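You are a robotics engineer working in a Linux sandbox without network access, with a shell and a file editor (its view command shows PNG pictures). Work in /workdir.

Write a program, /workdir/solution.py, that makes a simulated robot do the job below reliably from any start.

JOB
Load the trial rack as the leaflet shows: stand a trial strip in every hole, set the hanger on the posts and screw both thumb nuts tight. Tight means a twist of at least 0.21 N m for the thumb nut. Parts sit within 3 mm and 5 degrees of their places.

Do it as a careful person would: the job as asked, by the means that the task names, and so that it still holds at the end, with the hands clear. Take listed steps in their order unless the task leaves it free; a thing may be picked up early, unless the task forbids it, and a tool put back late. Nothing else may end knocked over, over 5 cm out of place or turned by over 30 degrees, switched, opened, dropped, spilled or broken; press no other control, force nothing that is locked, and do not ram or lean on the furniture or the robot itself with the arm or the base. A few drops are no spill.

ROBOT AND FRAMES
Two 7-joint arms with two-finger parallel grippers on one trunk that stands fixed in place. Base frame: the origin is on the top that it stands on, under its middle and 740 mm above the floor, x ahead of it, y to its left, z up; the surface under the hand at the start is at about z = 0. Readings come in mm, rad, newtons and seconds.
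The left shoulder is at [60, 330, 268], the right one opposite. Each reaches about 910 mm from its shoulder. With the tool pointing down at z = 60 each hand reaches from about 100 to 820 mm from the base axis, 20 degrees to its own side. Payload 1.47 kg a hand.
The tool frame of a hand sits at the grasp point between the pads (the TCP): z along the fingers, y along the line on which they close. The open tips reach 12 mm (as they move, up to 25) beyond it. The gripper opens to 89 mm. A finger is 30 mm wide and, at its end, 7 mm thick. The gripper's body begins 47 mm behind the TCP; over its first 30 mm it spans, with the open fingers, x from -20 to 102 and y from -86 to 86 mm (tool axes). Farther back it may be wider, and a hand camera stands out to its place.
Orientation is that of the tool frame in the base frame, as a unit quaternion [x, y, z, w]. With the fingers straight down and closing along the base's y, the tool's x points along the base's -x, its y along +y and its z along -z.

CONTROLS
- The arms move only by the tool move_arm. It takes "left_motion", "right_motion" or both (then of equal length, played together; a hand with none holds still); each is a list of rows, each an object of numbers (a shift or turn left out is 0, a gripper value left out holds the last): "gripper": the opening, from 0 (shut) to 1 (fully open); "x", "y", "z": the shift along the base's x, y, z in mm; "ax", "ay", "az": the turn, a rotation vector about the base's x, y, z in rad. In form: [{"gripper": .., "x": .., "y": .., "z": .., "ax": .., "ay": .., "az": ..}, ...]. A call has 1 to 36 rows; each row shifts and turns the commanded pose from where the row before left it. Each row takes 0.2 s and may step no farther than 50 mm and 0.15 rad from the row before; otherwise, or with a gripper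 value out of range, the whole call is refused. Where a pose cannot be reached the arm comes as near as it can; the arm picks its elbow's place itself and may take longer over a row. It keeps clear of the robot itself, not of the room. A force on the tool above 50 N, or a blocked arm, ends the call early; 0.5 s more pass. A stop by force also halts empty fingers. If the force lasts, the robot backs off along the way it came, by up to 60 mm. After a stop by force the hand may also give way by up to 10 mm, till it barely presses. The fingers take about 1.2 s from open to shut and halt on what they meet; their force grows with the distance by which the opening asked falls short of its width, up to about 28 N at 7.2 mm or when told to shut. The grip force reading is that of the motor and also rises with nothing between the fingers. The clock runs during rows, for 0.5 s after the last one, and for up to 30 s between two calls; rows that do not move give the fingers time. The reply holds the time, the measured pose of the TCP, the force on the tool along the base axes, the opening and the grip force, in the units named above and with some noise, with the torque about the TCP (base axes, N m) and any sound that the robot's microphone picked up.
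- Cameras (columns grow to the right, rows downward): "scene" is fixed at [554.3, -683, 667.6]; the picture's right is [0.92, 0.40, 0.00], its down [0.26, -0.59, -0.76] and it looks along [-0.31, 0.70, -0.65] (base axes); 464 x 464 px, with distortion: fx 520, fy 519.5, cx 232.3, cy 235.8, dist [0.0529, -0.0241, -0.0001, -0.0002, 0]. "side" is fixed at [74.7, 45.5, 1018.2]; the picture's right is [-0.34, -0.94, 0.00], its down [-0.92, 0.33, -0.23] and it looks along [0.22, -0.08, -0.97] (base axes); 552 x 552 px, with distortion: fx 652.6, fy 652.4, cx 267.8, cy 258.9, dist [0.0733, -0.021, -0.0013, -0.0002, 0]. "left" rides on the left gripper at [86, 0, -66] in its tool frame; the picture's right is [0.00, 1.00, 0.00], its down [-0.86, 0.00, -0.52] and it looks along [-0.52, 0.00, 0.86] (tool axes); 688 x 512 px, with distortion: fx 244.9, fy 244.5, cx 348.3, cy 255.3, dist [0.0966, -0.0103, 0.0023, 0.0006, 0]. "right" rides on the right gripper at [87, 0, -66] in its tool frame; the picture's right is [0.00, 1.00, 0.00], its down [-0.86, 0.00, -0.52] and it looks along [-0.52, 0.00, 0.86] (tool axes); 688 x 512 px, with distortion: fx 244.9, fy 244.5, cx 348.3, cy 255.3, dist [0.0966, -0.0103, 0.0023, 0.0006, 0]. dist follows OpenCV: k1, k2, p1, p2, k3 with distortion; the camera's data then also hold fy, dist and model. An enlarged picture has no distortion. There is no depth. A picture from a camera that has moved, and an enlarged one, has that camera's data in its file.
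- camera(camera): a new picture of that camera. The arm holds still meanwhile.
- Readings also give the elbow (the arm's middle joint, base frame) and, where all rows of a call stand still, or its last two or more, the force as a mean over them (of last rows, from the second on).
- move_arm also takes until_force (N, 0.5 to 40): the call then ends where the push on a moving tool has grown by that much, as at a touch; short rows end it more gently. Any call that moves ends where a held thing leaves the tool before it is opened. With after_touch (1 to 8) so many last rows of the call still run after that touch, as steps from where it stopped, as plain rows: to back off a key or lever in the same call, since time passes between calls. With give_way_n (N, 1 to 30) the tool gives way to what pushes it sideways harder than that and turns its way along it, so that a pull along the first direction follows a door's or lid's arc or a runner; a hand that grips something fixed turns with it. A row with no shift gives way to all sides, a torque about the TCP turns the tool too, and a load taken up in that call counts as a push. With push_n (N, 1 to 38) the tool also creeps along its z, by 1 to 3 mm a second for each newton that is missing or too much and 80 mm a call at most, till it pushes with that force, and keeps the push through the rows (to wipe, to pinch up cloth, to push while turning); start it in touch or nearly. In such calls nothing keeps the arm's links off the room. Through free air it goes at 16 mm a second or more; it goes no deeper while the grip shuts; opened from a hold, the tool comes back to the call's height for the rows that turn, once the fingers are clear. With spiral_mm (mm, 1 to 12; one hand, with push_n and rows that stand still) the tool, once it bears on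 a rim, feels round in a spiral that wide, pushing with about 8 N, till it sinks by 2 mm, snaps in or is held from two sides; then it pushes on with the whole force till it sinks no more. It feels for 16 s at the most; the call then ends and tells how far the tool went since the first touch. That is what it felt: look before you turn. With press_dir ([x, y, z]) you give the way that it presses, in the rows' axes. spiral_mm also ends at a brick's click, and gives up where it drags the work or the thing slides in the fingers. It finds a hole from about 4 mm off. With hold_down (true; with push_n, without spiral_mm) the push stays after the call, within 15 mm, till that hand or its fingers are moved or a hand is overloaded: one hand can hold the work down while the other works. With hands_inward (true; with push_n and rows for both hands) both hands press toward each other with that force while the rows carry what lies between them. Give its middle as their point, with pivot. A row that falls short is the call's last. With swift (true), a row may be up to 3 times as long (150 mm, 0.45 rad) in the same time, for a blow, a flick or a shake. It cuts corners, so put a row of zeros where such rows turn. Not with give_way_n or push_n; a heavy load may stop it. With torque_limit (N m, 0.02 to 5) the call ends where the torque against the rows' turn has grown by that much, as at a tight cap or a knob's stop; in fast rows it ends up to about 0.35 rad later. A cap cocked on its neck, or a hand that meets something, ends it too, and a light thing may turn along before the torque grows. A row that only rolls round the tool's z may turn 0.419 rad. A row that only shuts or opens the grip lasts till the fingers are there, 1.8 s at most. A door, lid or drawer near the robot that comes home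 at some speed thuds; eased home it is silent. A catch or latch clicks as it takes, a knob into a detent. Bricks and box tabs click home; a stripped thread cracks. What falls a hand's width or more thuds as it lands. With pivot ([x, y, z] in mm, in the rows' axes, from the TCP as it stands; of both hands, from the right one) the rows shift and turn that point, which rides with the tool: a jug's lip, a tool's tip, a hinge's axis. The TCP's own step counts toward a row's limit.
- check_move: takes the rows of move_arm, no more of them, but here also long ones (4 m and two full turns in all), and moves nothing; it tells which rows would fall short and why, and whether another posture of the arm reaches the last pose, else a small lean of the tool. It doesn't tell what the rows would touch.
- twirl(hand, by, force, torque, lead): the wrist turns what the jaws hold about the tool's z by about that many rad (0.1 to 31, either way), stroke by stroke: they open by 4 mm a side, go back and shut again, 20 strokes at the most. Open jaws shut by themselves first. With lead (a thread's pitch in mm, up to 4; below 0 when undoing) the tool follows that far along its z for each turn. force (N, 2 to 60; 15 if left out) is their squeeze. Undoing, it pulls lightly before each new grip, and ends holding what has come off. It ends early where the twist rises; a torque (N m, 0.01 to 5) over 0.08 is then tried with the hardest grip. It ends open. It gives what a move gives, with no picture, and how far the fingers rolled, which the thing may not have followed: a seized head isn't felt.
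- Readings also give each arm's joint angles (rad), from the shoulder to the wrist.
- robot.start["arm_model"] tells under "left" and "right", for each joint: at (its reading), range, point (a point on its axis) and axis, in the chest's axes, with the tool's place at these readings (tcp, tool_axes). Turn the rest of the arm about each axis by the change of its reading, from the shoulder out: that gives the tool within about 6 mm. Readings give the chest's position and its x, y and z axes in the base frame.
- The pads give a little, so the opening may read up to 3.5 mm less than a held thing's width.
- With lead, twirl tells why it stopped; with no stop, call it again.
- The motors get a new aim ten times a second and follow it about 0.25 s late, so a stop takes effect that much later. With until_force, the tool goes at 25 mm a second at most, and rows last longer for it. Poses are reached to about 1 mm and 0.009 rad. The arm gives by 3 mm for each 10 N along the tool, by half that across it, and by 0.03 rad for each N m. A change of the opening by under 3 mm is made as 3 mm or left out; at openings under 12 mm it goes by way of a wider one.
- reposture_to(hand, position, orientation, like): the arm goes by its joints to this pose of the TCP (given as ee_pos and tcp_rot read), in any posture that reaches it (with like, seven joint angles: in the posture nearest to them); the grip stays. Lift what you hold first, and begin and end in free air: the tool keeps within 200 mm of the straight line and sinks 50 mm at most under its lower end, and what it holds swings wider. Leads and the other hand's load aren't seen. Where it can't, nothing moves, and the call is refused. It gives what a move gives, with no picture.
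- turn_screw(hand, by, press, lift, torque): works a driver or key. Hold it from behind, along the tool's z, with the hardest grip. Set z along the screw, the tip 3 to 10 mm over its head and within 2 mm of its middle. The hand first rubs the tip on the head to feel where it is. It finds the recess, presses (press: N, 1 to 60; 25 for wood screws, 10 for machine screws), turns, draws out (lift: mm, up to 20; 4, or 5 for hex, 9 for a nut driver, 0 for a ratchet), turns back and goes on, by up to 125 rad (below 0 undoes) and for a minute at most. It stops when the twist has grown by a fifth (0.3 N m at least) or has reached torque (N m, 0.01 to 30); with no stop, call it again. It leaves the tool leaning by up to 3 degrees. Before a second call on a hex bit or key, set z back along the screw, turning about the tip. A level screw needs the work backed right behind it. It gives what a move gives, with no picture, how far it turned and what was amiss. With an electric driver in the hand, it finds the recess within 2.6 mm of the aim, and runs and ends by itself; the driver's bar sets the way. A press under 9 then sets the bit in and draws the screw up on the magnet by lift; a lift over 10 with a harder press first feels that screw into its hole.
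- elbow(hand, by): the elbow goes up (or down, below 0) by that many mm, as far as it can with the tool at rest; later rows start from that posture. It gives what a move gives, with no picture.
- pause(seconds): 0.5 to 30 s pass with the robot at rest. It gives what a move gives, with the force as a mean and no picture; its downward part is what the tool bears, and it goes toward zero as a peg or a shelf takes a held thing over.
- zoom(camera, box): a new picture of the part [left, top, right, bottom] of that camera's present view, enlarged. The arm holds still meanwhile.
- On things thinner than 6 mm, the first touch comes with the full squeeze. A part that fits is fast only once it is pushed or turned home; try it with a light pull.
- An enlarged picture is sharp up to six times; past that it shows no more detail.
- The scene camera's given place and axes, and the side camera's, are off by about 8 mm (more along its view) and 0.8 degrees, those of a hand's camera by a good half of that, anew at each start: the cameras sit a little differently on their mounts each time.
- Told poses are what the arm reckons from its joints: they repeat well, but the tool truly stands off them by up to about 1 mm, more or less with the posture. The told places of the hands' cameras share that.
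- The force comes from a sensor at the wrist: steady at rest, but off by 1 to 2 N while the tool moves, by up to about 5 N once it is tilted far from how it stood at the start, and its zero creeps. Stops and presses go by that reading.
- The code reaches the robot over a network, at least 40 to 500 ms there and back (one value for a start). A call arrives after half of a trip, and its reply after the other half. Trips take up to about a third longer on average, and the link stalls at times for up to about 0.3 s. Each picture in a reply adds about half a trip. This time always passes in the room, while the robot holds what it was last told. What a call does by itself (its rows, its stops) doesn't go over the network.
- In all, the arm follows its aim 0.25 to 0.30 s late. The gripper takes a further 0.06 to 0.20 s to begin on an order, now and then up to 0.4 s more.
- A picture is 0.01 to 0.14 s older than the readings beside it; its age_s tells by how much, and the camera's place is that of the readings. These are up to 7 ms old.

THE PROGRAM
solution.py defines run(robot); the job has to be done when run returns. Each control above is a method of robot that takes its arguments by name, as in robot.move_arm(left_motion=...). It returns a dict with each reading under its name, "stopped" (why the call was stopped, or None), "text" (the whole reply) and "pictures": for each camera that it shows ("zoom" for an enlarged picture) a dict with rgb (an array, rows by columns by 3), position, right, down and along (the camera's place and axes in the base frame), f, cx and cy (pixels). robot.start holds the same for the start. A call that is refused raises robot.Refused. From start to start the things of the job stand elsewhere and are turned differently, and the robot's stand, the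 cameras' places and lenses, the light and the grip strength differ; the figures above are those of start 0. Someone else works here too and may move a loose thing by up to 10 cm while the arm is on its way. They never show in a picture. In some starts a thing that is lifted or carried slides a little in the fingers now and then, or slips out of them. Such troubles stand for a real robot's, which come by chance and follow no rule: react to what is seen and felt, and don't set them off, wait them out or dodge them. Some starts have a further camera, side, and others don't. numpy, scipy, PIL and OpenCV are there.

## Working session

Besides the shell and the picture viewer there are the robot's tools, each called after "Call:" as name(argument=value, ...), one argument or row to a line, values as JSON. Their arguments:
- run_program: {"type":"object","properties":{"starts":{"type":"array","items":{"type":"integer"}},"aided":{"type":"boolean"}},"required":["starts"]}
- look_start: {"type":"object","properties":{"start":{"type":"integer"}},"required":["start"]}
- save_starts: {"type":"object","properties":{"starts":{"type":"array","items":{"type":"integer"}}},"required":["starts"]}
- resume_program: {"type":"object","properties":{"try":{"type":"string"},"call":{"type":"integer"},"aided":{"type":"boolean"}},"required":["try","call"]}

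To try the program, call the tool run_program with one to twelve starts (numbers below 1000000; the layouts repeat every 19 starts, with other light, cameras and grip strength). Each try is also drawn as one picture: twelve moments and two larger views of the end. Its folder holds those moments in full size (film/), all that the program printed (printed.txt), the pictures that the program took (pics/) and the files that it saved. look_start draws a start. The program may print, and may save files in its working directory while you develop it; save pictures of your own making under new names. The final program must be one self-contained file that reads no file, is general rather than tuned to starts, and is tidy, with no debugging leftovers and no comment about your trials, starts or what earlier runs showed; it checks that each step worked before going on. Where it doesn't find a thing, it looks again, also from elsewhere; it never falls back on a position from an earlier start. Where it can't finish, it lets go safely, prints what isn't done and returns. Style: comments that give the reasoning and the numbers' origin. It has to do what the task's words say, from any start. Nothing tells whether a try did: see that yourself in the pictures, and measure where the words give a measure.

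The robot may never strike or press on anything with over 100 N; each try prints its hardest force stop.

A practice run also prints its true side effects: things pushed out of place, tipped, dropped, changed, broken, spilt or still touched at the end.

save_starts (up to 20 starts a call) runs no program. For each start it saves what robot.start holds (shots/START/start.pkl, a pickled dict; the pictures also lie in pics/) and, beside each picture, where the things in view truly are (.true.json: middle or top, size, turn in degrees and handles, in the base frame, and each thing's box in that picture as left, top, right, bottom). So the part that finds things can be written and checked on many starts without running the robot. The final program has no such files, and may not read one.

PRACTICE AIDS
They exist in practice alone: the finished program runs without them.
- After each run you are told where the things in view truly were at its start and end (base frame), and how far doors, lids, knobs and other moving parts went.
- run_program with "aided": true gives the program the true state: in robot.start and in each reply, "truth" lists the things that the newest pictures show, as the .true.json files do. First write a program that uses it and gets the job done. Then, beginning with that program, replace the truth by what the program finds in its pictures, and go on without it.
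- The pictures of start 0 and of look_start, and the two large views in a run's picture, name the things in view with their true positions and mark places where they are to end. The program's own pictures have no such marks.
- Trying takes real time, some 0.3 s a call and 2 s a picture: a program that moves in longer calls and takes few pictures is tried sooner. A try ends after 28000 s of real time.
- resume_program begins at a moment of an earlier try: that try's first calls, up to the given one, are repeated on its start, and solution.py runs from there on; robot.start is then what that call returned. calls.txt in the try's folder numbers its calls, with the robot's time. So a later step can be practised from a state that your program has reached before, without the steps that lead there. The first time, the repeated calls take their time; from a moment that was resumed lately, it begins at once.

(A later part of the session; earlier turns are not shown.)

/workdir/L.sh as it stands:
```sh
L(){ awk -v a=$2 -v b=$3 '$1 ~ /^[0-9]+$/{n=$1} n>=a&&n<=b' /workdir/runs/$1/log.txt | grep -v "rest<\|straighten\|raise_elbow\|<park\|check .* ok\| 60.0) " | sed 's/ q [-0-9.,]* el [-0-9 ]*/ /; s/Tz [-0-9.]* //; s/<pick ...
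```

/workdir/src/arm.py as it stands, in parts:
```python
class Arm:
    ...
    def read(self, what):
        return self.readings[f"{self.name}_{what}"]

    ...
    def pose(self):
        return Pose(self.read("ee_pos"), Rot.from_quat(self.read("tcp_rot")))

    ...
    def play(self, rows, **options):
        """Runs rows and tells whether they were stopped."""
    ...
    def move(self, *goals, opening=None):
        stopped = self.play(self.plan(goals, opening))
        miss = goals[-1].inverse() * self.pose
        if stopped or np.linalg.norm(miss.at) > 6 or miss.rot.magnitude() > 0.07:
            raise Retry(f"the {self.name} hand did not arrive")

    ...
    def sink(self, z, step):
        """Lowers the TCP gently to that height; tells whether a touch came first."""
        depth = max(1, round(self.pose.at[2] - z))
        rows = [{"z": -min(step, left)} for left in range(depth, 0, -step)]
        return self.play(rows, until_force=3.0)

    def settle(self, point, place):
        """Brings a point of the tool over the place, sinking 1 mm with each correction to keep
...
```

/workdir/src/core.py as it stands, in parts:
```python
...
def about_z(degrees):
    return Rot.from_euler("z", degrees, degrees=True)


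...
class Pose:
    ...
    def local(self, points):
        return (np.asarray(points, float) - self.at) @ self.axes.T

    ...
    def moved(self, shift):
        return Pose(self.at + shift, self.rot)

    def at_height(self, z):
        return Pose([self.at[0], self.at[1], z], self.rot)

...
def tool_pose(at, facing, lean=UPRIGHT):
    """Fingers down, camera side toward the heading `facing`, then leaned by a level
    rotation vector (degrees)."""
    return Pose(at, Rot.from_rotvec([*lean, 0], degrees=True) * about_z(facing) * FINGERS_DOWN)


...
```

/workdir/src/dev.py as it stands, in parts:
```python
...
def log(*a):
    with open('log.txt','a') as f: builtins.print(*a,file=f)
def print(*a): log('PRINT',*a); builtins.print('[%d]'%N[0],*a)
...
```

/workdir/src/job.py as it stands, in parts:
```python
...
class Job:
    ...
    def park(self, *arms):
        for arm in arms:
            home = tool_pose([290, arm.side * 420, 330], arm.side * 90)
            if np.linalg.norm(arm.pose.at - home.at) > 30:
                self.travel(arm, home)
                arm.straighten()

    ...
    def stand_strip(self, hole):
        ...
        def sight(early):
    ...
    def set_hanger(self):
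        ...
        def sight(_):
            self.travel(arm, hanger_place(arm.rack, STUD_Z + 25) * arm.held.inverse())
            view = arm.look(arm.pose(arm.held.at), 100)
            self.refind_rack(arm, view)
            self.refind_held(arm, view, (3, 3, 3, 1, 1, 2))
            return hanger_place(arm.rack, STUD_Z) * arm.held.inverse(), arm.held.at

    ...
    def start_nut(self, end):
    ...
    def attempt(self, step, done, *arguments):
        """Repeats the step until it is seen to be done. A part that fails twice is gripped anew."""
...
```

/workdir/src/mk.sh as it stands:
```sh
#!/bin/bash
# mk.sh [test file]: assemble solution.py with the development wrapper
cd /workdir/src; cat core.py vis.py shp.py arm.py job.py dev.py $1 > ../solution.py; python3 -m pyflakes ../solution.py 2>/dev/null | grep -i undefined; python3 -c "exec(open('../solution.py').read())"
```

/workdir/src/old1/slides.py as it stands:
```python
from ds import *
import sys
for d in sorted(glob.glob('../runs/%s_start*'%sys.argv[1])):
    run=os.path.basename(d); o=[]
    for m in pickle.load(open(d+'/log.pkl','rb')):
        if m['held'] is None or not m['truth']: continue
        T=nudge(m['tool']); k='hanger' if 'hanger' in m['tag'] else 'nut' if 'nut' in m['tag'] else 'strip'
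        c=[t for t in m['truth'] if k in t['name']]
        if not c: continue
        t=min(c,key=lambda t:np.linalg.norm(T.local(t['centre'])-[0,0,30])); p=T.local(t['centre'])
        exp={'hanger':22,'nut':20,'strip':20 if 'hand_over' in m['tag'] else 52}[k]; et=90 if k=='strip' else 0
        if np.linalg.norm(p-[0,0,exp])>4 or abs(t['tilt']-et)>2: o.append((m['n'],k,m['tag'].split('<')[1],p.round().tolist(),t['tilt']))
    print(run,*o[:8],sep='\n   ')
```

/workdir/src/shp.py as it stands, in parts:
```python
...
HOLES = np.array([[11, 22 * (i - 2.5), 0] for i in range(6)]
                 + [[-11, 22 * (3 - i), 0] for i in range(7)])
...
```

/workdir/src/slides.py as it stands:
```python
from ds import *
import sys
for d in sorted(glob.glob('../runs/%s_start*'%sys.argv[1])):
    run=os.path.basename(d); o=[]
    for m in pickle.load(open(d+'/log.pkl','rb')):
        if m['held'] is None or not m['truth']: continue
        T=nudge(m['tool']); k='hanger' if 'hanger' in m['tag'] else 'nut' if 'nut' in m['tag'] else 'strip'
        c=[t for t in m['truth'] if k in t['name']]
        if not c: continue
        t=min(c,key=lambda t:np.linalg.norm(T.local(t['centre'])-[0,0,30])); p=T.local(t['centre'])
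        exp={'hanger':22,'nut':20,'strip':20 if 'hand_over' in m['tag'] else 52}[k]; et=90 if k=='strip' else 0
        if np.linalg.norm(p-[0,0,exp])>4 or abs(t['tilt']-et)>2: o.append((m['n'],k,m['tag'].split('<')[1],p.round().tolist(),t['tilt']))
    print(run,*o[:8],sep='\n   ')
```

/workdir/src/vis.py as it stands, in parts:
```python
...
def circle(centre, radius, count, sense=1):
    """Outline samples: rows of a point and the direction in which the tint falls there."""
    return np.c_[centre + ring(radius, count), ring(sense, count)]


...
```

```bash
cd /workdir/runs; . ../L.sh; grep "^75[12] \|^85[0-9] " 025_start83/log.txt | cut -c1-260; grep "^5[45][09] " 025_start86/log.txt | cut -c1-260;  L 025_start81 775 812 160; L 025_start81 1175 1225 160 | grep -v settle | tail -32
```

```text
751 1270 L move<pick_up<start_nut [198.  194.7  78.2] -0.0 [ 0.1 -0.1] F 0.0 0.7 -0.2 Tz 0.0 op 43.6 q 0.5,0.4,0.5 el -123 410 489 
752 1270 L feel<reach_in<pick_up<start_nut [197.8 194.8  78.1] -0.0 [ 0.1 -0.1] F 0.2 0.7 0.0 Tz 0.0 op 43.6 q 0.5,0.4,0.5 el -123 411 489 
850 ZOOM 102 left look<pick_up<start_nut
851 1462 L move<pick_up<start_nut [197.9 195.6  77.1] -40.1 [ 0. -0.] F 0.0 1.1 -0.1 Tz 0.0 op 43.6 q 1.0,-0.4,0.3 el -25 510 489 
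852 1466 L feel<reach_in<pick_up<start_nut [198.4 195.6  27. ] -39.9 [ 0.1 -0. ] F -0.3 1.0 -0.1 Tz -0.01 op 43.6 q 1.5,-1.3,0.8 el 104 562 450 
853 1467 L grip<pick_up<start_nut [198.3 195.5  27. ] -39.9 [ 0. -0.] F -0.1 1.3 0.6 Tz 0.0 op 27.2 q 1.5,-1.3,0.8 el 104 562 449 
854 1472 L move<travel<sight<seat<start_nut [355.3 -51.7 178.6] -84.0 [-0.2 -0. ] F 0.2 0.5 -0.4 Tz 0.0 op 27.2 q 2.7,-1.6,-0.0 el 247 354 498 
855 1473 L raise_elbow<travel<sight<seat<start_nut [355.2 -51.9 179.1] -84.1 [0.1 0.1] F -0.1 0.7 -0.7 Tz 0.0 op 27.2 q 2.9,-1.9,-0.3 el 168 308 545 
856 1474 L rest<look<sight<seat<start_nut [355.5 -51.6 179. ] -84.1 [0.1 0.1] F 0.1 0.6 -0.8 Tz 0.0 op 27.2 q 2.9,-1.9,-0.3 el 168 309 545 
857 ZOOM 103 left look<sight<seat<start_nut
858 1475 L move<seat<start_nut [354.  -65.5 179. ] -84.1 [-0.   0.2] F -0.1 0.9 -0.5 Tz 0.0 op 27.2 q 2.9,-1.9,-0.2 el 188 308 536 
859 1476 L sink<seat<start_nut [353.9 -65.2 163.5] -84.1 [0.1 0.1] F 0.0 1.1 -0.5 Tz -0.01 op 27.2 q 2.9,-1.9,-0.2 el 196 307 532 
540 1055 L move<travel<park<pick_up<stand_strip [291.  419.2 329.6] 90.0 [-0.1 -0.1] F -0.3 -0.4 0.0 Tz -0.01 op 14.7 q -0.2,-0.1,1.3 el -115 308 508 
549 1068 L move<pick_up<stand_strip [247.9 308.8  83.9] 89.6 [0.  0.3] F -0.2 -0.3 0.1 Tz -0.01 op 14.7 q -0.1,0.4,1.4 el -144 279 478 
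550 1069 L feel<reach_in<pick_up<stand_strip [248.  308.3  84. ] 89.6 [0.  0.3] F -0.2 -0.2 -0.2 Tz -0.01 op 14.7 q -0.1,0.4,1.4 el -144 279 479 
559 1086 L move<travel<pick_up<stand_strip [280.4 311.6 200.5] 89.5 [-0. 10.] F -0.2 -0.2 -0.3 Tz -0.02 op 14.7 q -0.0,0.1,1.6 el -98 317 520 
776 1333 R settle<seat<start_nut [ 308.1 -115.9 164.4] -36.8 [5.9 7.3] F 0.6 0.9 -0.9 op 26.0 
778 1336 R sink<seat<start_nut [ 308.7 -115.5 157.7] -36.8 [5.9 7.3] F 0.5 1.3 0.0 op 26.0 TOUCH
780 1338 R move<seat<start_nut [ 307.9 -115.8 169.4] -36.7 [6. 7.3] F 0.7 1.1 -0.9 op 26.0 
781 1340 R move<travel<sight<seat<start_nut [ 300.5 -109.7 181.1] -37.0 [5.7 8. ] F 0.4 1.0 -1.3 op 26.0 
783 ZOOM 88 right look<sight<seat<start_nut
 T thumb nut (298.0, -108.0, 160.0) 75.0 1
 fit nut [ 296.04 -105.39 165.72] yaw -97.0 d [ 0.09 -0.04 -0.44 0. 0. 0. ] share 0.92
 fit stud [ 304.55 -111.17 130. ] yaw 143.2 d [ 1.11 -0.55 0. 0. 0. 0. ] share 1.00
784 1342 R move<seat<start_nut [ 308.7 -115.4 180.7] -36.9 [6.2 8. ] F 0.2 1.2 -0.9 op 26.0 
785 1343 R sink<seat<start_nut [ 308.9 -115.1 166. ] -36.9 [6.2 8. ] F 0.5 1.1 -0.9 op 26.0 
787 1345 R settle<seat<start_nut [ 308.9 -116.5 164.8] -36.9 [6.7 8.1] F 0.6 1.1 -1.0 op 26.0 
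789 1347 R settle<seat<start_nut [ 309. -116.4 163.5] -36.9 [7.1 8.2] F 0.5 1.2 -1.0 op 26.0 
791 1350 R sink<seat<start_nut [ 309. -116.3 157.6] -36.9 [7.1 8.2] F 0.3 0.8 0.0 op 26.0 TOUCH
793 1352 R move<seat<start_nut [ 308.1 -116.6 170. ] -36.8 [7.2 8.1] F 0.5 1.1 -0.9 op 26.0 
794 1355 R move<travel<sight<seat<start_nut [ 300.6 -109.8 181.2] -36.4 [5.9 8.1] F 0.6 0.8 -1.0 op 26.0 
796 ZOOM 89 right look<sight<seat<start_nut
 fit nut [ 295.91 -105.19 165.46] yaw -96.4 d [-0.14 -0.19 -0.19 0. 0. 0. ] share 0.94
 fit stud [ 304.55 -111.16 130. ] yaw 143.2 d [ 1.11 -0.56 0. 0. 0. 0. ] share 1.00
797 1357 R move<seat<start_nut [ 309.4 -116. 180.6] -37.1 [6.1 7.7] F 0.5 1.3 -1.0 op 26.0 
798 1358 R sink<seat<start_nut [ 309.6 -115.6 166.5] -37.1 [6.1 7.7] F 0.5 1.3 -1.0 op 26.0 
800 1362 R sink<seat<start_nut [ 309.6 -115.2 157.8] -37.1 [6.1 7.7] F 0.6 1.2 0.0 op 26.0 TOUCH
802 1364 R move<seat<start_nut [ 309.7 -115.7 170. ] -37.1 [6. 7.8] F 0.8 1.1 -1.2 op 26.0 
803 1366 R move<travel<sight<seat<start_nut [ 300.3 -109.9 180.5] -36.6 [6. 8.] F 0.5 1.2 -1.0 op 26.0 
805 ZOOM 90 right look<sight<seat<start_nut
 fit nut [ 296.67 -105.64 166.41] yaw -96.6 d [0.3 0.77 1.05 0. 0. 0. ] share 0.92
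 fit stud [ 304.37 -110.97 130. ] yaw 143.2 d [ 1.37 -0.6 0. 0. 0. 0. ] share 1.00
806 1368 R move<seat<start_nut [ 308.6 -114.6 180.2] -36.8 [6.1 8. ] F 0.5 1.1 -1.0 op 26.0 
807 1369 R sink<seat<start_nut [ 308.3 -114.6 165.3] -36.6 [6. 8.] F 0.3 0.9 -1.3 op 26.0 
809 1371 R settle<seat<start_nut [ 307.8 -114.6 164.7] -36.7 [5.7 7.4] F 0.7 1.1 -0.5 op 26.0 
811 1373 R settle<seat<start_nut [ 307.9 -114.3 163.6] -36.6 [5.8 6.9] F 0.6 0.9 -1.1 op 26.0 
1186 1842 R move<travel<overviews<note_leads<nl<next_leads [ 290. -420.4 330.2] -90.0 [-0.2 -0. ] F 0.2 0.9 -0.4 op 88.8 stops so far: 1, the hardest at 50 N
1188 ZOOM 124 right look<overviews<note_leads<nl<next_leads
1189 1845 R move<travel<overviews<note_leads<nl<next_leads [ 290.3 -169.1 330.2] -90.2 [-0.1 0.1] F 0.1 0.9 -0.9 op 88.8 stops so far: 1, the hardest at 50 N
1192 ZOOM 125 right look<overviews<note_leads<nl<next_leads
 leads nut [[114, -178, 14], [596, 20, 14]]
1196 1855 R move<travel [ 138. -158. 193.7] 40.0 [-6.7 7.9] F 0.0 0.6 -0.9 op 44.4 stops so far: 1, the hardest at 50 N
1198 ZOOM 126 right look<find_near
 fit nut [ 111.04 -174.8 13.01] yaw 0.0 d [-0.96 -0.8 -0.99 0. 0. 0. ] share 1.00
1199 1861 R feel<reach_in [ 120.1 -167. 81.1] 40.1 [-6.2 7.5] F 0.1 0.7 -0.6 op 44.4 stops so far: 1, the hardest at 50 N
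1201 ZOOM 127 right look
 fit nut [ 110.81 -174.91 13.76] yaw 0.0 d [-0.23 -0.1 0.76 0. 0. 0. ] share 1.00
1202 1863 R move [ 119.4 -168.1 76.1] 40.0 [-6.6 7.4] F 0.2 0.8 -1.0 op 44.4 stops so far: 1, the hardest at 50 N
1203 1866 R feel<reach_in [ 112.4 -174. 26.4] 40.0 [-6.7 7.9] F 0.1 1.0 -0.6 op 44.4 stops so far: 1, the hardest at 50 N
1204 1868 R grip [ 112.9 -173.8 27.5] 40.0 [-6.5 7.9] F -0.3 -0.5 3.7 op 28.0 stops so far: 1, the hardest at 50 N
1205 1872 R move<travel<sight<seat<start_nut [ 297.7 -106.6 178.9] -37.1 [6.2 7.9] F 0.1 0.9 -1.2 op 28.0 stops so far: 1, the hardest at 50 N
1207 ZOOM 128 right look<sight<seat<start_nut
 T thumb nut (295.0, -105.0, 159.0) 95.0 0
 fit nut [ 295.47 -104.34 165.49] yaw -77.0 d [-1.19 0.52 0.03 0. 0. 0. ] share 0.98
 fit stud [ 305.07 -111.24 130. ] yaw 143.2 d [ 0.65 -0.8 0. 0. 0. 0. ] share 1.00
1208 1874 R move<seat<start_nut [ 306.7 -114. 178.4] -37.0 [6.3 7.9] F 0.1 0.9 -1.0 op 28.0 stops so far: 1, the hardest at 50 N
1209 1876 R sink<seat<start_nut [ 306.9 -113.2 165.1] -36.5 [6.1 8. ] F 0.0 0.9 -1.0 op 28.0 stops so far: 1, the hardest at 50 N
1213 1881 R sink<seat<start_nut [ 306.5 -114.3 156.3] -36.5 [6.8 8. ] F -0.1 1.0 -1.2 op 28.0 TOUCH
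1215 1883 R move<seat<start_nut [ 306.8 -114.3 168.8] -36.5 [6.8 8. ] F 0.0 1.0 -1.4 op 28.0 stops so far: 1, the hardest at 50 N
1216 1885 R move<travel<sight<seat<start_nut [ 297. -108.2 180. ] -37.1 [5.9 7.9] F 0.4 0.9 -1.0 op 28.0 stops so far: 1, the hardest at 50 N
1218 ZOOM 129 right look<sight<seat<start_nut
 T thumb nut (295.0, -107.0, 159.0) 95.0 1
 fit nut [ 295.23 -105.73 166.37] yaw -77.1 d [-0.09 -0. 0.4 0. 0. 0. ] share 0.98
 fit stud [ 304.67 -110.96 130. ] yaw 143.2 d [ 1.14 -0.79 0. 0. 0. 0. ] share 1.00
1219 1887 R move<seat<start_nut [ 306.8 -113.4 179.5] -36.7 [5.8 8.1] F 0.1 0.7 -1.3 op 28.0 stops so far: 1, the hardest at 50 N
1220 1888 R sink<seat<start_nut [ 306.5 -113.2 164.9] -36.6 [5.8 8. ] F 0.4 0.8 -1.1 op 28.0 stops so far: 1, the hardest at 50 N
1224 1894 R sink<seat<start_nut [ 306.4 -113.1 153.5] -36.6 [5.6 8.6] F 0.2 0.6 -1.4 op 28.0 stops so far: 1, the hardest at 50 N
1225 1895 R sink<seat<start_nut [ 306.1 -113.6 148.5] -36.7 [5.8 8.6] F 0.1 0.8 -0.1 op 28.0 TOUCH
```

```bash
cd /workdir/src; cat > seats.py <<'E'
import sys,glob,re,os
for d in sorted(glob.glob('../runs/%s_start*'%sys.argv[1])):
    o={'stand_strip':[],'set_hanger':[],'start_nut':[]}; n=0; zs=[]; dep=[]; z=0; g=''
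    for l in open(d+'/log.txt'):
        m=re.match(r'\d+ \d+ [LR] (\S+) \[(.*?)\]',l)
        if 'fit nut' in l and 'sight' in w: dep.append(round(z-float(l.split('[')[1].split(']')[0].split()[2]),1))
        if not m: continue
        w=m[1]; z=float(m[2].split()[2])
        if w=='grip<pick_up<start_nut': g='z%.1f op%s'%(z,l.split(' op ')[1].split()[0])
        if w.startswith('sink<seat') and 'STOP' in l: n+=1; zs.append(z)
        if w.startswith('grip<') and w[5:] in o:
            o[w[5:]].append(n if 'nut' not in w else (n,g,dep[:3],zs[:-1][:3],zs[-1:])); n=0; zs=[]; dep=[]
    print(d[-6:],''.join(map(str,o['stand_strip'])),o['set_hanger'],*o['start_nut'])
E
python3 seats.py 024; python3 seats.py 025; python3 slides.py 025
```

```text
tart49 121 [1] (2, 'z27.4 op28.1', [13.7, 13.7], [156.2], [148.3]) (1, 'z26.3 op26.0', [12.8], [], [146.7])
tart57 111 [1] (6, 'z27.1 op27.5', [13.1, 13.3, 13.3], [156.3, 156.6, 156.8], [148.2]) (5, 'z27.5 op27.5', [13.9, 13.9], [157.2, 157.2, 157.5], [148.3])
tart58 110 [1] (1, 'z26.6 op27.7', [12.7], [], [147.5]) (1, 'z29.1 op25.8', [15.1], [], [150.2])
tart59 211 [1] (1, 'z28.0 op27.6', [13.4], [], [148.8]) (15, 'z26.9 op26.0', [12.8, 12.9, 12.9], [156.9, 157.0, 156.9], [147.8])
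tart60 121 [1] (5, 'z27.5 op26.0', [15.4, 14.9, 14.9], [157.9, 157.9, 157.8], [148.9]) (4, 'z26.8 op28.1', [12.8, 13.7, 13.2], [155.8, 156.6, 155.8], [147.2])
tart61 112 [1] (1, 'z27.1 op25.9', [13.3], [], [148.5]) (1, 'z27.0 op25.9', [13.0], [], [147.7])
tart65 111 [1] (6, 'z31.3 op27.5', [17.5, 17.2, 17.2], [160.3, 160.6, 160.9], [152.1])
tart66 111 [1] (2, 'z27.2 op27.2', [13.5, 13.4], [156.0], [148.2]) (1, 'z28.0 op27.9', [13.8], [], [149.0])
tart70 2 []
tart73 1 []
tart74 1 []
tart75 111 [1] (1, 'z27.1 op28.0', [13.3], [], [148.2]) (1, 'z28.2 op26.0', [14.2], [], [149.2])
tart77 1101102112212 [1] (1, 'z26.9 op28.0', [13.3], [], [148.1]) (1, 'z28.7 op28.0', [14.6], [], [149.9])
tart81 2121112122112 [1] (1, 'z28.1 op28.0', [14.2], [], [149.0]) (38, 'z27.5 op28.0', [14.6, 15.1, 15.2], [157.7, 157.6, 157.8], [148.5])
tart82 2112101121211 [1] (1, 'z26.3 op27.6', [12.4], [], [147.3]) (15, 'z26.3 op26.0', [12.7, 12.9, 13.0], [156.6, 156.4, 156.5], [147.4])
tart83 1121111011111 [0] (4, 'z27.1 op27.2', [14.0, 13.8, 11.2], [156.9, 156.2, 156.3], [146.8]) (2, 'z27.0 op27.2', [13.3, 13.2], [155.8], [147.8])
tart86 111111111111 []
tart88 0211101111111 [1] (6, 'z26.6 op27.7', [13.3, 13.4, 13.2], [155.2, 156.1, 156.5], [147.4]) (14, 'z26.9 op25.9', [13.1, 13.1, 13.5], [157.1, 157.0, 157.2], [148.1])
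tart89 1111111116211 [2] (7, 'z28.5 op27.9', [14.3, 14.5, 14.4], [157.2, 157.9, 157.8], [148.8]) (1, 'z26.9 op27.5', [12.7], [], [148.0])
tart90 1111110110101 [1] (2, 'z27.2 op28.1', [14.0, 13.2], [156.2], [148.4]) (2, 'z28.0 op28.1', [14.6, 14.1], [157.4], [149.2])
tart91 1111111111112 [0] (7, 'z27.6 op25.9', [14.7, 13.6, 14.6], [157.7, 156.7, 157.6], [148.7]) (4, 'z25.5 op25.9', [11.9, 11.9], [155.4, 155.4, 154.6], [146.2])
tart92 1111122122121 [1] (1, 'z29.5 op27.7', [15.5], [], [150.4]) (1, 'z29.0 op28.1', [15.1], [], [150.1])
tart93 1211112111112 [1] (5, 'z27.1 op25.6', [14.0, 13.5, 13.3], [156.1, 156.8, 156.8], [147.6]) (1, 'z28.1 op27.6', [13.6], [], [148.7])
tart94 1111121111121 [0] (6, 'z26.8 op27.5', [13.4, 13.0, 13.0], [156.0, 156.0, 156.2], [147.5]) (1, 'z26.4 op25.8', [12.5], [], [147.1])
025_start77
025_start81
025_start82
025_start83
   (650, 'nut', 'sight', [1.0, -1.0, 19.0], 4)
   (664, 'nut', 'sight', [1.0, -1.0, 19.0], 4)
025_start86
025_start88
025_start89
   (633, 'hanger', 'sight', [12.0, 0.0, 24.0], 5)
025_start90
025_start91
025_start92
025_start93
025_start94
```

```bash
cd /workdir/src; cat > seats2.py <<'E'
from ds import *
import sys,re
import numpy as np
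W=np.full((700,1400,3),255,np.uint8)
for k in (0,1):
    for r in (1,2): cv2.circle(W,(350+700*k,350),130*r,(200,200,200),1)
    cv2.line(W,(700*k,350),(700*k+700,350),(200,200,200)); cv2.line(W,(700*k+350,0),(700*k+350,700),(200,200,200))
V=lambda s:np.array(s.split(),float)
for d in sorted(glob.glob('../runs/%s_start*'%sys.argv[1])):
    w=''; T=[]
    for l in open(d+'/log.txt'):
        m=re.match(r'\d+ \d+ ([LR]) (\S+) \[(.*?)\] (\S+) \[(.*?)\]',l)
        if 'fit nut' in l and 'sight' in w: bore=P.local(V(l.split('[')[1].split(']')[0])-[0,0,14])
        if 'fit stud' in l: stud=V(l.split('[')[1].split(']')[0])
        if 'fit nut' in l and 'find_nut' in w and T and T[-1][2]<-5:
            n=about_z(-F).apply(V(l.split('[')[1].split(']')[0])-stud)
            print(d[-2:],A,'op',op,'n',len(T),'bore',bore.round(1),'ok at',pre[:2].round(1),'nut-stud',n[:2].round(1) if A==a else '','touch %.1f'%np.mean([t[2] for t in T[:-1]] or [0])); 
            T[-1]=np.r_[pre[:2],-9]
            for t in T: cv2.circle(W,(int(350+700*(op<26.5)+130*t[0]),int(350-130*t[1])),5,(0,160,0) if t[2]<-5 else (0,0,255),-1)
            T=[]
        if not m: continue
        a,w=m[1],m[2]; P=tool_pose(V(m[3]),float(m[4]),V(m[5]))
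        if w=='sink<seat<start_nut':
            t=about_z(-float(m[4])).apply(P(bore)-stud); A=a; F=float(m[4]); op=float(l.split(' op ')[1].split()[0])
            if 'STOP' in l: T.append(t)
            else: pre=t
cv2.imwrite('../v/m1.png',W)
E
python3 seats2.py "02[45]"
```

```text
49 L op 28.1 n 2 bore [-0.1  0.1 28.1] ok at [-0.1 -0.1] nut-stud  touch -1.4
49 R op 26.0 n 1 bore [-0.1  0.5 26.8] ok at [-0.5  0. ] nut-stud  touch 0.0
57 R op 27.5 n 6 bore [-0.2 -0.5 27.3] ok at [-0.6  1.2] nut-stud [-0.7  0.9] touch -0.5
57 R op 27.5 n 5 bore [ 0.8  0.6 28.2] ok at [-0.7  0.4] nut-stud  touch -0.6
58 L op 27.7 n 1 bore [-2.3  1.2 26.7] ok at [0.2 0. ] nut-stud  touch 0.0
58 R op 25.8 n 1 bore [ 6.1  0.7 29.3] ok at [-0.4  0.2] nut-stud  touch 0.0
59 L op 27.6 n 1 bore [ 6.1  0.9 26.8] ok at [-0.  -0.6] nut-stud  touch 0.0
59 R op 26.0 n 15 bore [-1.5 -0.7 27.1] ok at [-0.4  0.5] nut-stud  touch -0.1
60 L op 26.0 n 5 bore [-1.1 -0.4 28. ] ok at [-0.2  0.5] nut-stud  touch -1.0
60 L op 28.1 n 4 bore [ 0.2  1.8 27. ] ok at [-1.   0.3] nut-stud [-0.3  1. ] touch -1.2
61 L op 25.9 n 1 bore [ 2.7  1.4 27.2] ok at [-0.3  0.1] nut-stud  touch 0.0
61 R op 25.9 n 1 bore [-1.   0.3 27. ] ok at [-0.3 -0.4] nut-stud  touch 0.0
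65 L op 27.5 n 6 bore [ 2.2 -0.8 31.4] ok at [-0.3  0.1] nut-stud  touch -0.7
66 R op 26.8 n 2 bore [-0.6 -0.3 27.4] ok at [-0.3  0. ] nut-stud [-0.1 -0.3] touch -1.5
66 L op 27.6 n 1 bore [ 6.6  0.9 27. ] ok at [-0.2 -0.3] nut-stud [-0.3 -0.1] touch 0.0
75 R op 28.0 n 1 bore [ 1.1 -0.6 27.3] ok at [ 0.1 -0.1] nut-stud [0.2 0.3] touch 0.0
75 L op 26.0 n 1 bore [ 0.1  1.6 28.2] ok at [-0.2  0.1] nut-stud [0.1 0.2] touch 0.0
77 L op 27.6 n 1 bore [-0.9  0.8 27.3] ok at [-0.   0.2] nut-stud  touch 0.0
77 R op 28.0 n 1 bore [ 5.7  0.8 28.4] ok at [-0.3  0.1] nut-stud  touch 0.0
81 L op 28.0 n 1 bore [ 2.7 -0.8 28.2] ok at [-0.  -0.2] nut-stud  touch 0.0
81 R op 28.0 n 38 bore [ 1.9 -1.3 27.4] ok at [-0.4  0.3] nut-stud  touch -1.4
82 R op 27.6 n 1 bore [ 0.6  0.9 26.4] ok at [-0.3 -0.1] nut-stud [-0.8  0. ] touch 0.0
82 R op 26.0 n 15 bore [-0.3  0.5 26.9] ok at [-1.4 -0.2] nut-stud  touch -0.4
83 R op 26.0 n 4 bore [ 1.2  0.3 25.5] ok at [ 1.3 -0.3] nut-stud [0.1 0.7] touch -0.5
83 L op 26.8 n 2 bore [-1.9 -1.2 27.2] ok at [-0.5 -0.2] nut-stud [-0.4  0.5] touch -1.5
88 L op 27.7 n 6 bore [ 0.3 -1.  27.1] ok at [-0.3  0.5] nut-stud  touch -1.1
88 R op 25.9 n 14 bore [-0.4 -0.8 27.6] ok at [-0.7 -1.2] nut-stud  touch -0.3
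89 R op 27.9 n 7 bore [-0.8  1.4 27.8] ok at [-0.8  0.3] nut-stud [-0.1  0.4] touch -0.8
89 L op 27.5 n 1 bore [-2.7 -1.  26.7] ok at [-0.4 -0.3] nut-stud [0.5 0.7] touch 0.0
90 L op 28.1 n 2 bore [ 0.1  0.7 27.2] ok at [-0.2 -0.1] nut-stud  touch -1.8
90 L op 28.1 n 2 bore [ 1.2 -1.5 28.7] ok at [-0.1 -0.1] nut-stud [0.9 0.3] touch -1.2
91 R op 25.9 n 7 bore [ 1.5 -0.  28.4] ok at [-0.9  0.6] nut-stud [ 0.4 -0.3] touch -1.0
91 L op 25.6 n 4 bore [-1.   0.3 25.9] ok at [-0.7  0.2] nut-stud [0.3 0.2] touch -0.8
92 R op 27.7 n 1 bore [ 0.7 -0.1 29.5] ok at [ 0.  -0.1] nut-stud [ 0.3 -0.2] touch 0.0
92 R op 28.1 n 1 bore [ 2.9 -0.3 29.8] ok at [-0.1  0.2] nut-stud  touch 0.0
93 L op 26.0 n 5 bore [-1.2 -1.9 27.3] ok at [-0.3  0.7] nut-stud  touch -1.0
93 R op 27.6 n 1 bore [ 2.3 -0.  27.9] ok at [-0.2 -0.5] nut-stud  touch 0.0
94 R op 27.5 n 6 bore [ 1.  -0.4 27.3] ok at [-0.5  0.4] nut-stud [0.1 0.4] touch -0.9
94 L op 25.8 n 1 bore [ 0.9  1.  26.5] ok at [-0.1 -0.1] nut-stud [-0.  -0.3] touch 0.0
```

View /workdir/v/m1.png

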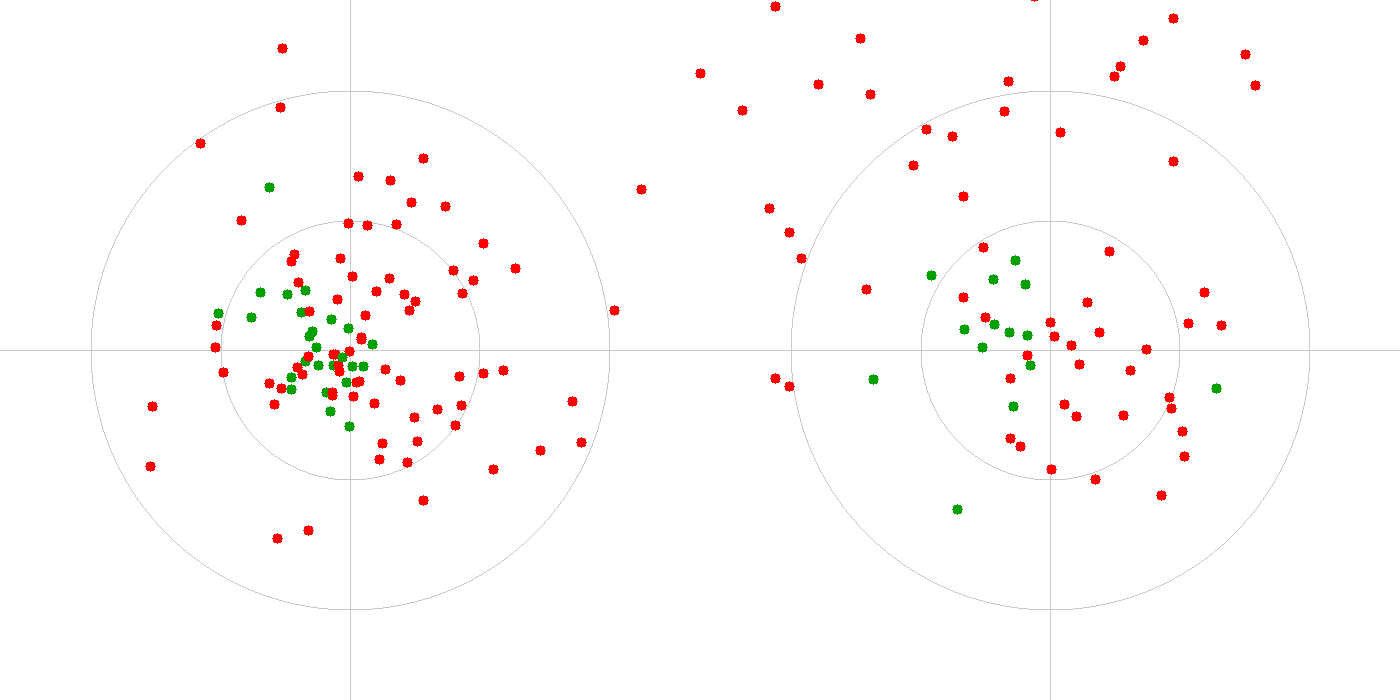

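```bash
cd /workdir/src; cat > t7.py <<'E'
def seat(self, arm, sight, depth, enough):
    for off in ([1.3,0,0],[0,1.5,0],[-1.3,0,0],[0,-1.5,0],[2,2,0],[-2.5,1,0],[0,0,0]):
        mouth, point = sight(0); level=mouth.at[2]
        arm.move(mouth.moved(off).at_height(arm.pose.at[2]))
        arm.sink(level+7,5); arm.settle(point, mouth(point)+off)
        t=arm.sink(level-4,1); z0=arm.pose.at.copy(); c0=arm.readings['clock']
        if t: arm.play([{"x":0}]*3, push_n=6, spiral_mm=4, press_dir=[0,0,-1])
        tx=[x for x in arm.readings['text'].split('\n') if x and not x.startswith(('left_','right_','chest','clock','truth','head'))]
        log('SPIRAL',arm.shape.name,off,t,'sunk %.1f'%(level-arm.pose.at[2]),arm.pose.at-z0,'%.0f s'%(arm.readings['clock']-c0),arm.read('ft_force'),tx)
        if any(off): arm.move(arm.pose.at_height(level+12))
    arm.sink(level-depth-2,2)
def test(robot):
    job = Job(robot); Job.seat=seat
    job.attempt(job.find_rack, lambda: True)
    job.stand_strip(HOLES[0]); job.set_hanger(); job.start_nut(1)
    job.park(*job.arms)
E
./mk.sh t7.py
```

```text
(no output)
```

Call:
run_program(
  starts=[93,82],
  aided=true,
)

```text
start 93: the program ran to its end; ended at 665 s after 358 calls; force stops 0; side effects: trial nut is still touched; picture: runs/026_start93/film.png
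truly, at the start (base frame, mm): trial strip middle [198.0, 164.0, 14.0], turned -91.0 degrees; trial strip middle [232.0, 161.0, 14.0], turned -90.0 degrees; trial strip middle [266.0, 162.0, 14.0], turned -89.0 degrees; trial strip middle [300.0, 168.0, 14.0], turned -85.0 degrees; trial strip middle [334.0, 167.0, 14.0], turned -87.0 degrees; trial strip middle [368.0, 161.0, 14.0], turned -89.0 degrees; trial strip middle [402.0, 170.0, 14.0], turned -85.0 degrees; trial strip middle [215.0, -308.0, 14.0], turned -93.0 degrees; trial strip middle [249.0, -308.0, 14.0], turned -93.0 degrees; trial strip middle [276.0, -306.0, 14.0], turned -95.0 degrees; trial strip middle [317.0, -303.0, 14.0], turned -95.0 degrees; trial strip middle [351.0, -303.0, 14.0], turned -95.0 degrees; trial strip middle [385.0, -303.0, 14.0], turned -90.0 degrees; rack hanger middle [176.0, -61.0, 66.0], turned 89.0 degrees; thumb nut middle [407.0, 34.0, 7.0], turned -97.0 degrees; thumb nut middle [68.0, -180.0, 7.0], turned -90.0 degrees
truly, at the end (base frame, mm): trial strip middle [198.0, 164.0, 14.0], turned -91.0 degrees; trial strip middle [232.0, 161.0, 14.0], turned -90.0 degrees; trial strip middle [266.0, 162.0, 14.0], turned -89.0 degrees; trial strip middle [300.0, 168.0, 14.0], turned -85.0 degrees; trial strip middle [334.0, 167.0, 14.0], turned -87.0 degrees; trial strip middle [368.0, 161.0, 14.0], turned -89.0 degrees; trial strip middle [402.0, 170.0, 14.0], turned -85.0 degrees; trial strip middle [215.0, -308.0, 14.0], turned -93.0 degrees; trial strip middle [249.0, -308.0, 14.0], turned -93.0 degrees; trial strip middle [276.0, -306.0, 14.0], turned -95.0 degrees; trial strip middle [317.0, -303.0, 14.0], turned -95.0 degrees; trial strip middle [351.0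, -303.0, 14.0], turned -95.0 degrees; trial strip middle [315.0, -108.0, 66.0], turned 67.0 degrees; rack hanger middle [298.0, -64.0, 188.0], turned -90.0 degrees; thumb nut middle [301.0, 34.0, 147.0], turned -128.0 degrees; thumb nut middle [68.0, -180.0, 7.0], turned -90.0 degrees
[358] Traceback (most recent call last):
  File "solution.py", line 1113, in run
    try: (globals().get('test') or _run)(Proxy(robot))
         ~~~~~~~~~~~~~~~~~~~~~~~~~~~~~~~^^^^^^^^^^^^^^
  File "solution.py", line 1130, in test
    job.stand_strip(HOLES[0]); job.set_hanger(); job.start_nut(1)
                                                 ~~~~~~~~~~~~~^^^
  File "solution.py", line 926, in start_nut
    self.seat(arm, sight, 9, 6)
    ~~~~~~~~~^^^^^^^^^^^^^^^^^^
  File "solution.py", line 1125, in seat
    if any(off): arm.move(arm.pose.at_height(level+12))
                 ~~~~~~~~^^^^^^^^^^^^^^^^^^^^^^^^^^^^^^
  File "solution.py", line 417, in move
    raise Retry(f"the {self.name} hand did not arrive")
<run_path>.Retry: the left hand did not arrive

real 966 s

start 82: the program ran to its end; ended at 693 s after 397 calls; force stops 0; side effects: none; picture: runs/026_start82/film.png
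truly, at the start (base frame, mm): trial strip middle [256.0, 165.0, 14.0], turned -94.0 degrees; trial strip middle [291.0, 157.0, 14.0], turned -89.0 degrees; trial strip middle [316.0, 162.0, 14.0], turned -89.0 degrees; trial strip middle [355.0, 164.0, 14.0], turned -88.0 degrees; trial strip middle [384.0, 166.0, 14.0], turned -87.0 degrees; trial strip middle [418.0, 161.0, 14.0], turned -89.0 degrees; trial strip middle [452.0, 170.0, 14.0], turned -85.0 degrees; trial strip middle [251.0, -312.0, 14.0], turned -95.0 degrees; trial strip middle [299.0, -308.0, 14.0], turned -93.0 degrees; trial strip middle [333.0, -305.0, 14.0], turned -89.0 degrees; trial strip middle [367.0, -303.0, 14.0], turned -95.0 degrees; trial strip middle [401.0, -303.0, 14.0], turned -95.0 degrees; trial strip middle [435.0, -303.0, 14.0], turned -90.0 degrees; rack hanger middle [230.0, -100.0, 66.0], turned -89.0 degrees; thumb nut middle [259.0, 41.0, 7.0], turned 20.0 degrees; thumb nut middle [159.0, -91.0, 7.0], turned 71.0 degrees
truly, at the end (base frame, mm): trial strip middle [256.0, 165.0, 14.0], turned -94.0 degrees; trial strip middle [291.0, 157.0, 14.0], turned -89.0 degrees; trial strip middle [316.0, 162.0, 14.0], turned -89.0 degrees; trial strip middle [355.0, 164.0, 14.0], turned -88.0 degrees; trial strip middle [384.0, 166.0, 14.0], turned -87.0 degrees; trial strip middle [418.0, 161.0, 14.0], turned -89.0 degrees; trial strip middle [452.0, 170.0, 14.0], turned -85.0 degrees; trial strip middle [251.0, -312.0, 14.0], turned -95.0 degrees; trial strip middle [299.0, -308.0, 14.0], turned -93.0 degrees; trial strip middle [333.0, -305.0, 14.0], turned -89.0 degrees; trial strip middle [367.0, -303.0, 14.0], turned -95.0 degrees; trial strip middle [401.0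, -303.0, 14.0], turned -95.0 degrees; trial strip middle [372.0, -223.0, 15.0], turned 108.0 degrees; rack hanger middle [355.0, -70.0, 178.0], turned -89.0 degrees; thumb nut middle [355.0, 23.0, 128.0], turned -30.0 degrees; thumb nut middle [159.0, -91.0, 7.0], turned 71.0 degrees
real 969 s
```

```bash
cd /workdir/runs; grep -h SPIRAL 026_*/log.txt | cut -c1-330; cd ../src; python3 slides.py 026
```

```text
SPIRAL strip [1.3, 0, 0] False sunk 4.5 [0. 0. 0.] 0 s [0.3, 0.1, -0.1] ["left joints allow a turn about the tool's z of: [6.283, -0.349]"]
SPIRAL strip [0, 1.5, 0] True sunk 46.2 [ -4.   -1.1 -46. ] 14 s [0.2, 0.7, 0.5] []
SPIRAL strip [-1.3, 0, 0] True sunk 46.2 [  2.7  -0.8 -45.1] 9 s [0.2, 0.6, 0.4] []
SPIRAL strip [0, -1.5, 0] False sunk 4.0 [0. 0. 0.] 0 s [0.1, 0.2, -0.2] ["left joints allow a turn about the tool's z of: [6.283, -0.349]"]
SPIRAL strip [2, 2, 0] True sunk 3.0 [-0.2  0.6 -1.7] 17 s [0.7, -0.7, 4.9] ["left joints allow a turn about the tool's z of: [6.283, -0.349]", 'the left tool went since the first touch: [-0.7, 0.8, -1.6]']
SPIRAL strip [-2.5, 1, 0] True sunk 4.2 [-0.3 -1.1 -1.5] 17 s [1.5, -0.8, 5.7] ["left joints allow a turn about the tool's z of: [6.283, -0.349]", 'the left tool went since the first touch: [-0.8, -0.3, -1.5]']
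SPIRAL strip [0, 0, 0] False sunk 3.4 [0. 0. 0.] 0 s [0.3, 0.5, -0.1] ["left joints allow a turn about the tool's z of: [6.283, -0.524]"]
SPIRAL hanger [1.3, 0, 0] True sunk 7.9 [ 1.8  5.1 -8. ] 7 s [0.5, -0.6, -1.7] []
SPIRAL hanger [0, 1.5, 0] False sunk 4.4 [0. 0. 0.] 0 s [0.9, -0.6, -2.5] ["right joints allow a turn about the tool's z of: [5.585, -0.698]"]
SPIRAL hanger [-1.3, 0, 0] False sunk 4.3 [0. 0. 0.] 0 s [0.9, -0.2, -2.3] ["right joints allow a turn about the tool's z of: [5.585, -0.698]"]
SPIRAL hanger [0, -1.5, 0] True sunk 18.7 [  0.    3.3 -19.1] 6 s [1.1, -0.6, -2.6] []
SPIRAL hanger [2, 2, 0] True sunk 5.9 [ 0.6  0.9 -6.3] 5 s [0.1, -0.8, -2.8] []
SPIRAL hanger [-2.5, 1, 0] True sunk 6.1 [ 1.  -3.1 -6.1] 8 s [0.4, -0.5, -1.9] []
SPIRAL hanger [0, 0, 0] False sunk 3.9 [0. 0. 0.] 0 s [1.4, -0.7, -2.9] ["right joints allow a turn about the tool's z of: [5.585, -0.698]"]
SPIRAL nut [1.3, 0, 0] True sunk 8.2 [-0.5  0.3 -7.6] 4 s [0.8, -0.3, 0.0] []
SPIRAL nut [0, 1.5, 0] False sunk 4.3 [0. 0. 0.] 0 s [1.1, -0.5, -1.0] ["right joints allow a turn about the tool's z of: [3.491, -2.443]"]
SPIRAL nut [-1.3, 0, 0] True sunk 5.6 [ 2.2  1.6 -8.6] 8 s [0.8, -0.7, 0.1] []
SPIRAL nut [0, -1.5, 0] True sunk 4.4 [ 1.2  5.2 -8.9] 9 s [0.9, -0.1, 0.2] []
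SPIRAL nut [2, 2, 0] True sunk 4.4 [-2.2  2.5 -8.5] 7 s [0.7, -1.0, 0.0] []
SPIRAL nut [-2.5, 1, 0] True sunk 1.7 [-8.  -6.2 -7.5] 17 s [2.3, -1.2, -1.2] ["right joints allow a turn about the tool's z of: [3.491, -2.443]", 'the right tool went since the first touch: [-8.3, -6.9, -7.5]']
SPIRAL nut [0, 0, 0] True sunk 3.2 [ 0.   3.6 -8.4] 8 s [0.6, -1.2, 0.2] []
SPIRAL strip [1.3, 0, 0] True sunk 23.7 [ -3.   -0.5 -24.7] 9 s [0.2, 0.2, -0.1] []
SPIRAL strip [0, 1.5, 0] True sunk 44.9 [  3.4  -0.1 -45.6] 11 s [0.2, 0.6, 0.5] []
SPIRAL strip [-1.3, 0, 0] True sunk 45.5 [  3.6   1.9 -45.4] 11 s [0.2, 0.4, 0.7] []
SPIRAL strip [0, -1.5, 0] True sunk 46.0 [  2.3   3.3 -45.5] 11 s [0.1, 0.8, 0.3] []
SPIRAL strip [2, 2, 0] True sunk 2.8 [-0.2  0.6 -1.7] 18 s [-1.0, 0.3, 5.1] ["left joints allow a turn about the tool's z of: [6.283, -0.349]", 'the left tool went since the first touch: [-0.5, 1.4, -2.0]']
SPIRAL strip [-2.5, 1, 0] True sunk 48.3 [  4.3  -2.3 -46.2] 17 s [0.5, 0.9, 0.5] []
SPIRAL strip [0, 0, 0] False sunk 3.0 [0. 0. 0.] 0 s [0.2, 0.6, 0.4] ["left joints allow a turn about the tool's z of: [6.283, -0.349]"]
SPIRAL hanger [1.3, 0, 0] True sunk 7.2 [-0.3 -6.3 -7.4] 7 s [-1.0, 0.5, -3.1] []
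SPIRAL hanger [0, 1.5, 0] True sunk 19.2 [ -1.5  -3.9 -18.7] 19 s [-0.2, 2.1, 3.6] ["right joints allow a turn about the tool's z of: [2.967, -4.712]", 'the right tool went since the first touch: [-1.9, -4.2, -1.4]']
SPIRAL hanger [-1.3, 0, 0] True sunk 10.6 [ 1.2  4.5 -8.4] 8 s [-0.9, -0.5, -3.5] []
SPIRAL hanger [0, -1.5, 0] False sunk 3.8 [0. 0. 0.] 0 s [-0.2, 0.5, -2.9] ["right joints allow a turn about the tool's z of: [2.443, -4.712]"]
SPIRAL hanger [2, 2, 0] True sunk 18.3 [  1.4  -2.8 -18.4] 8 s [-0.5, 0.7, -2.8] []
SPIRAL hanger [-2.5, 1, 0] True sunk 18.1 [  0.8   0.7 -18.6] 6 s [-0.3, 0.8, -2.9] []
SPIRAL hanger [0, 0, 0] False sunk 4.6 [0. 0. 0.] 0 s [-0.2, 0.9, -2.9] ["right joints allow a turn about the tool's z of: [2.443, -4.887]"]
SPIRAL nut [1.3, 0, 0] True sunk 9.2 [-1.7  1.4 -9.1] 5 s [-0.1, 0.6, 0.1] []
SPIRAL nut [0, 1.5, 0] True sunk 10.5 [-2.3 -1.5 -9.4] 6 s [0.2, 0.4, -0.1] []
SPIRAL nut [-1.3, 0, 0] True sunk -1.4 [  5.    2.  -10.6] 18 s [-0.4, 4.4, 3.6] ["left joints allow a turn about the tool's z of: [4.538, -1.745]", 'the left tool went since the first touch: [3.6, 1.2, -1.1]']
SPIRAL nut [0, -1.5, 0] True sunk -0.9 [-5.9  5.3 -0.1] 16 s [0.7, -4.4, 4.6] ["left joints allow a turn about the tool's z of: [4.363, -2.443]", 'the left tool went since the first touch: [-6.5, 5.5, 0.0]']
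026_start82
   (162, 'strip', 'sight', [2.0, -1.0, 48.0], 93)
   (322, 'nut', 'sight', [-0.0, -1.0, 21.0], 7)
   (330, 'nut', 'sight', [-0.0, 0.0, 20.0], 7)
   (346, 'nut', 'sight', [-0.0, -0.0, 21.0], 7)
   (359, 'nut', 'sight', [-0.0, 0.0, 20.0], 7)
   (370, 'nut', 'sight', [-0.0, -0.0, 21.0], 7)
   (385, 'nut', 'sight', [-0.0, -0.0, 20.0], 6)
026_start93
   (351, 'nut', 'sight', [-0.0, -0.0, 18.0], 4)
```

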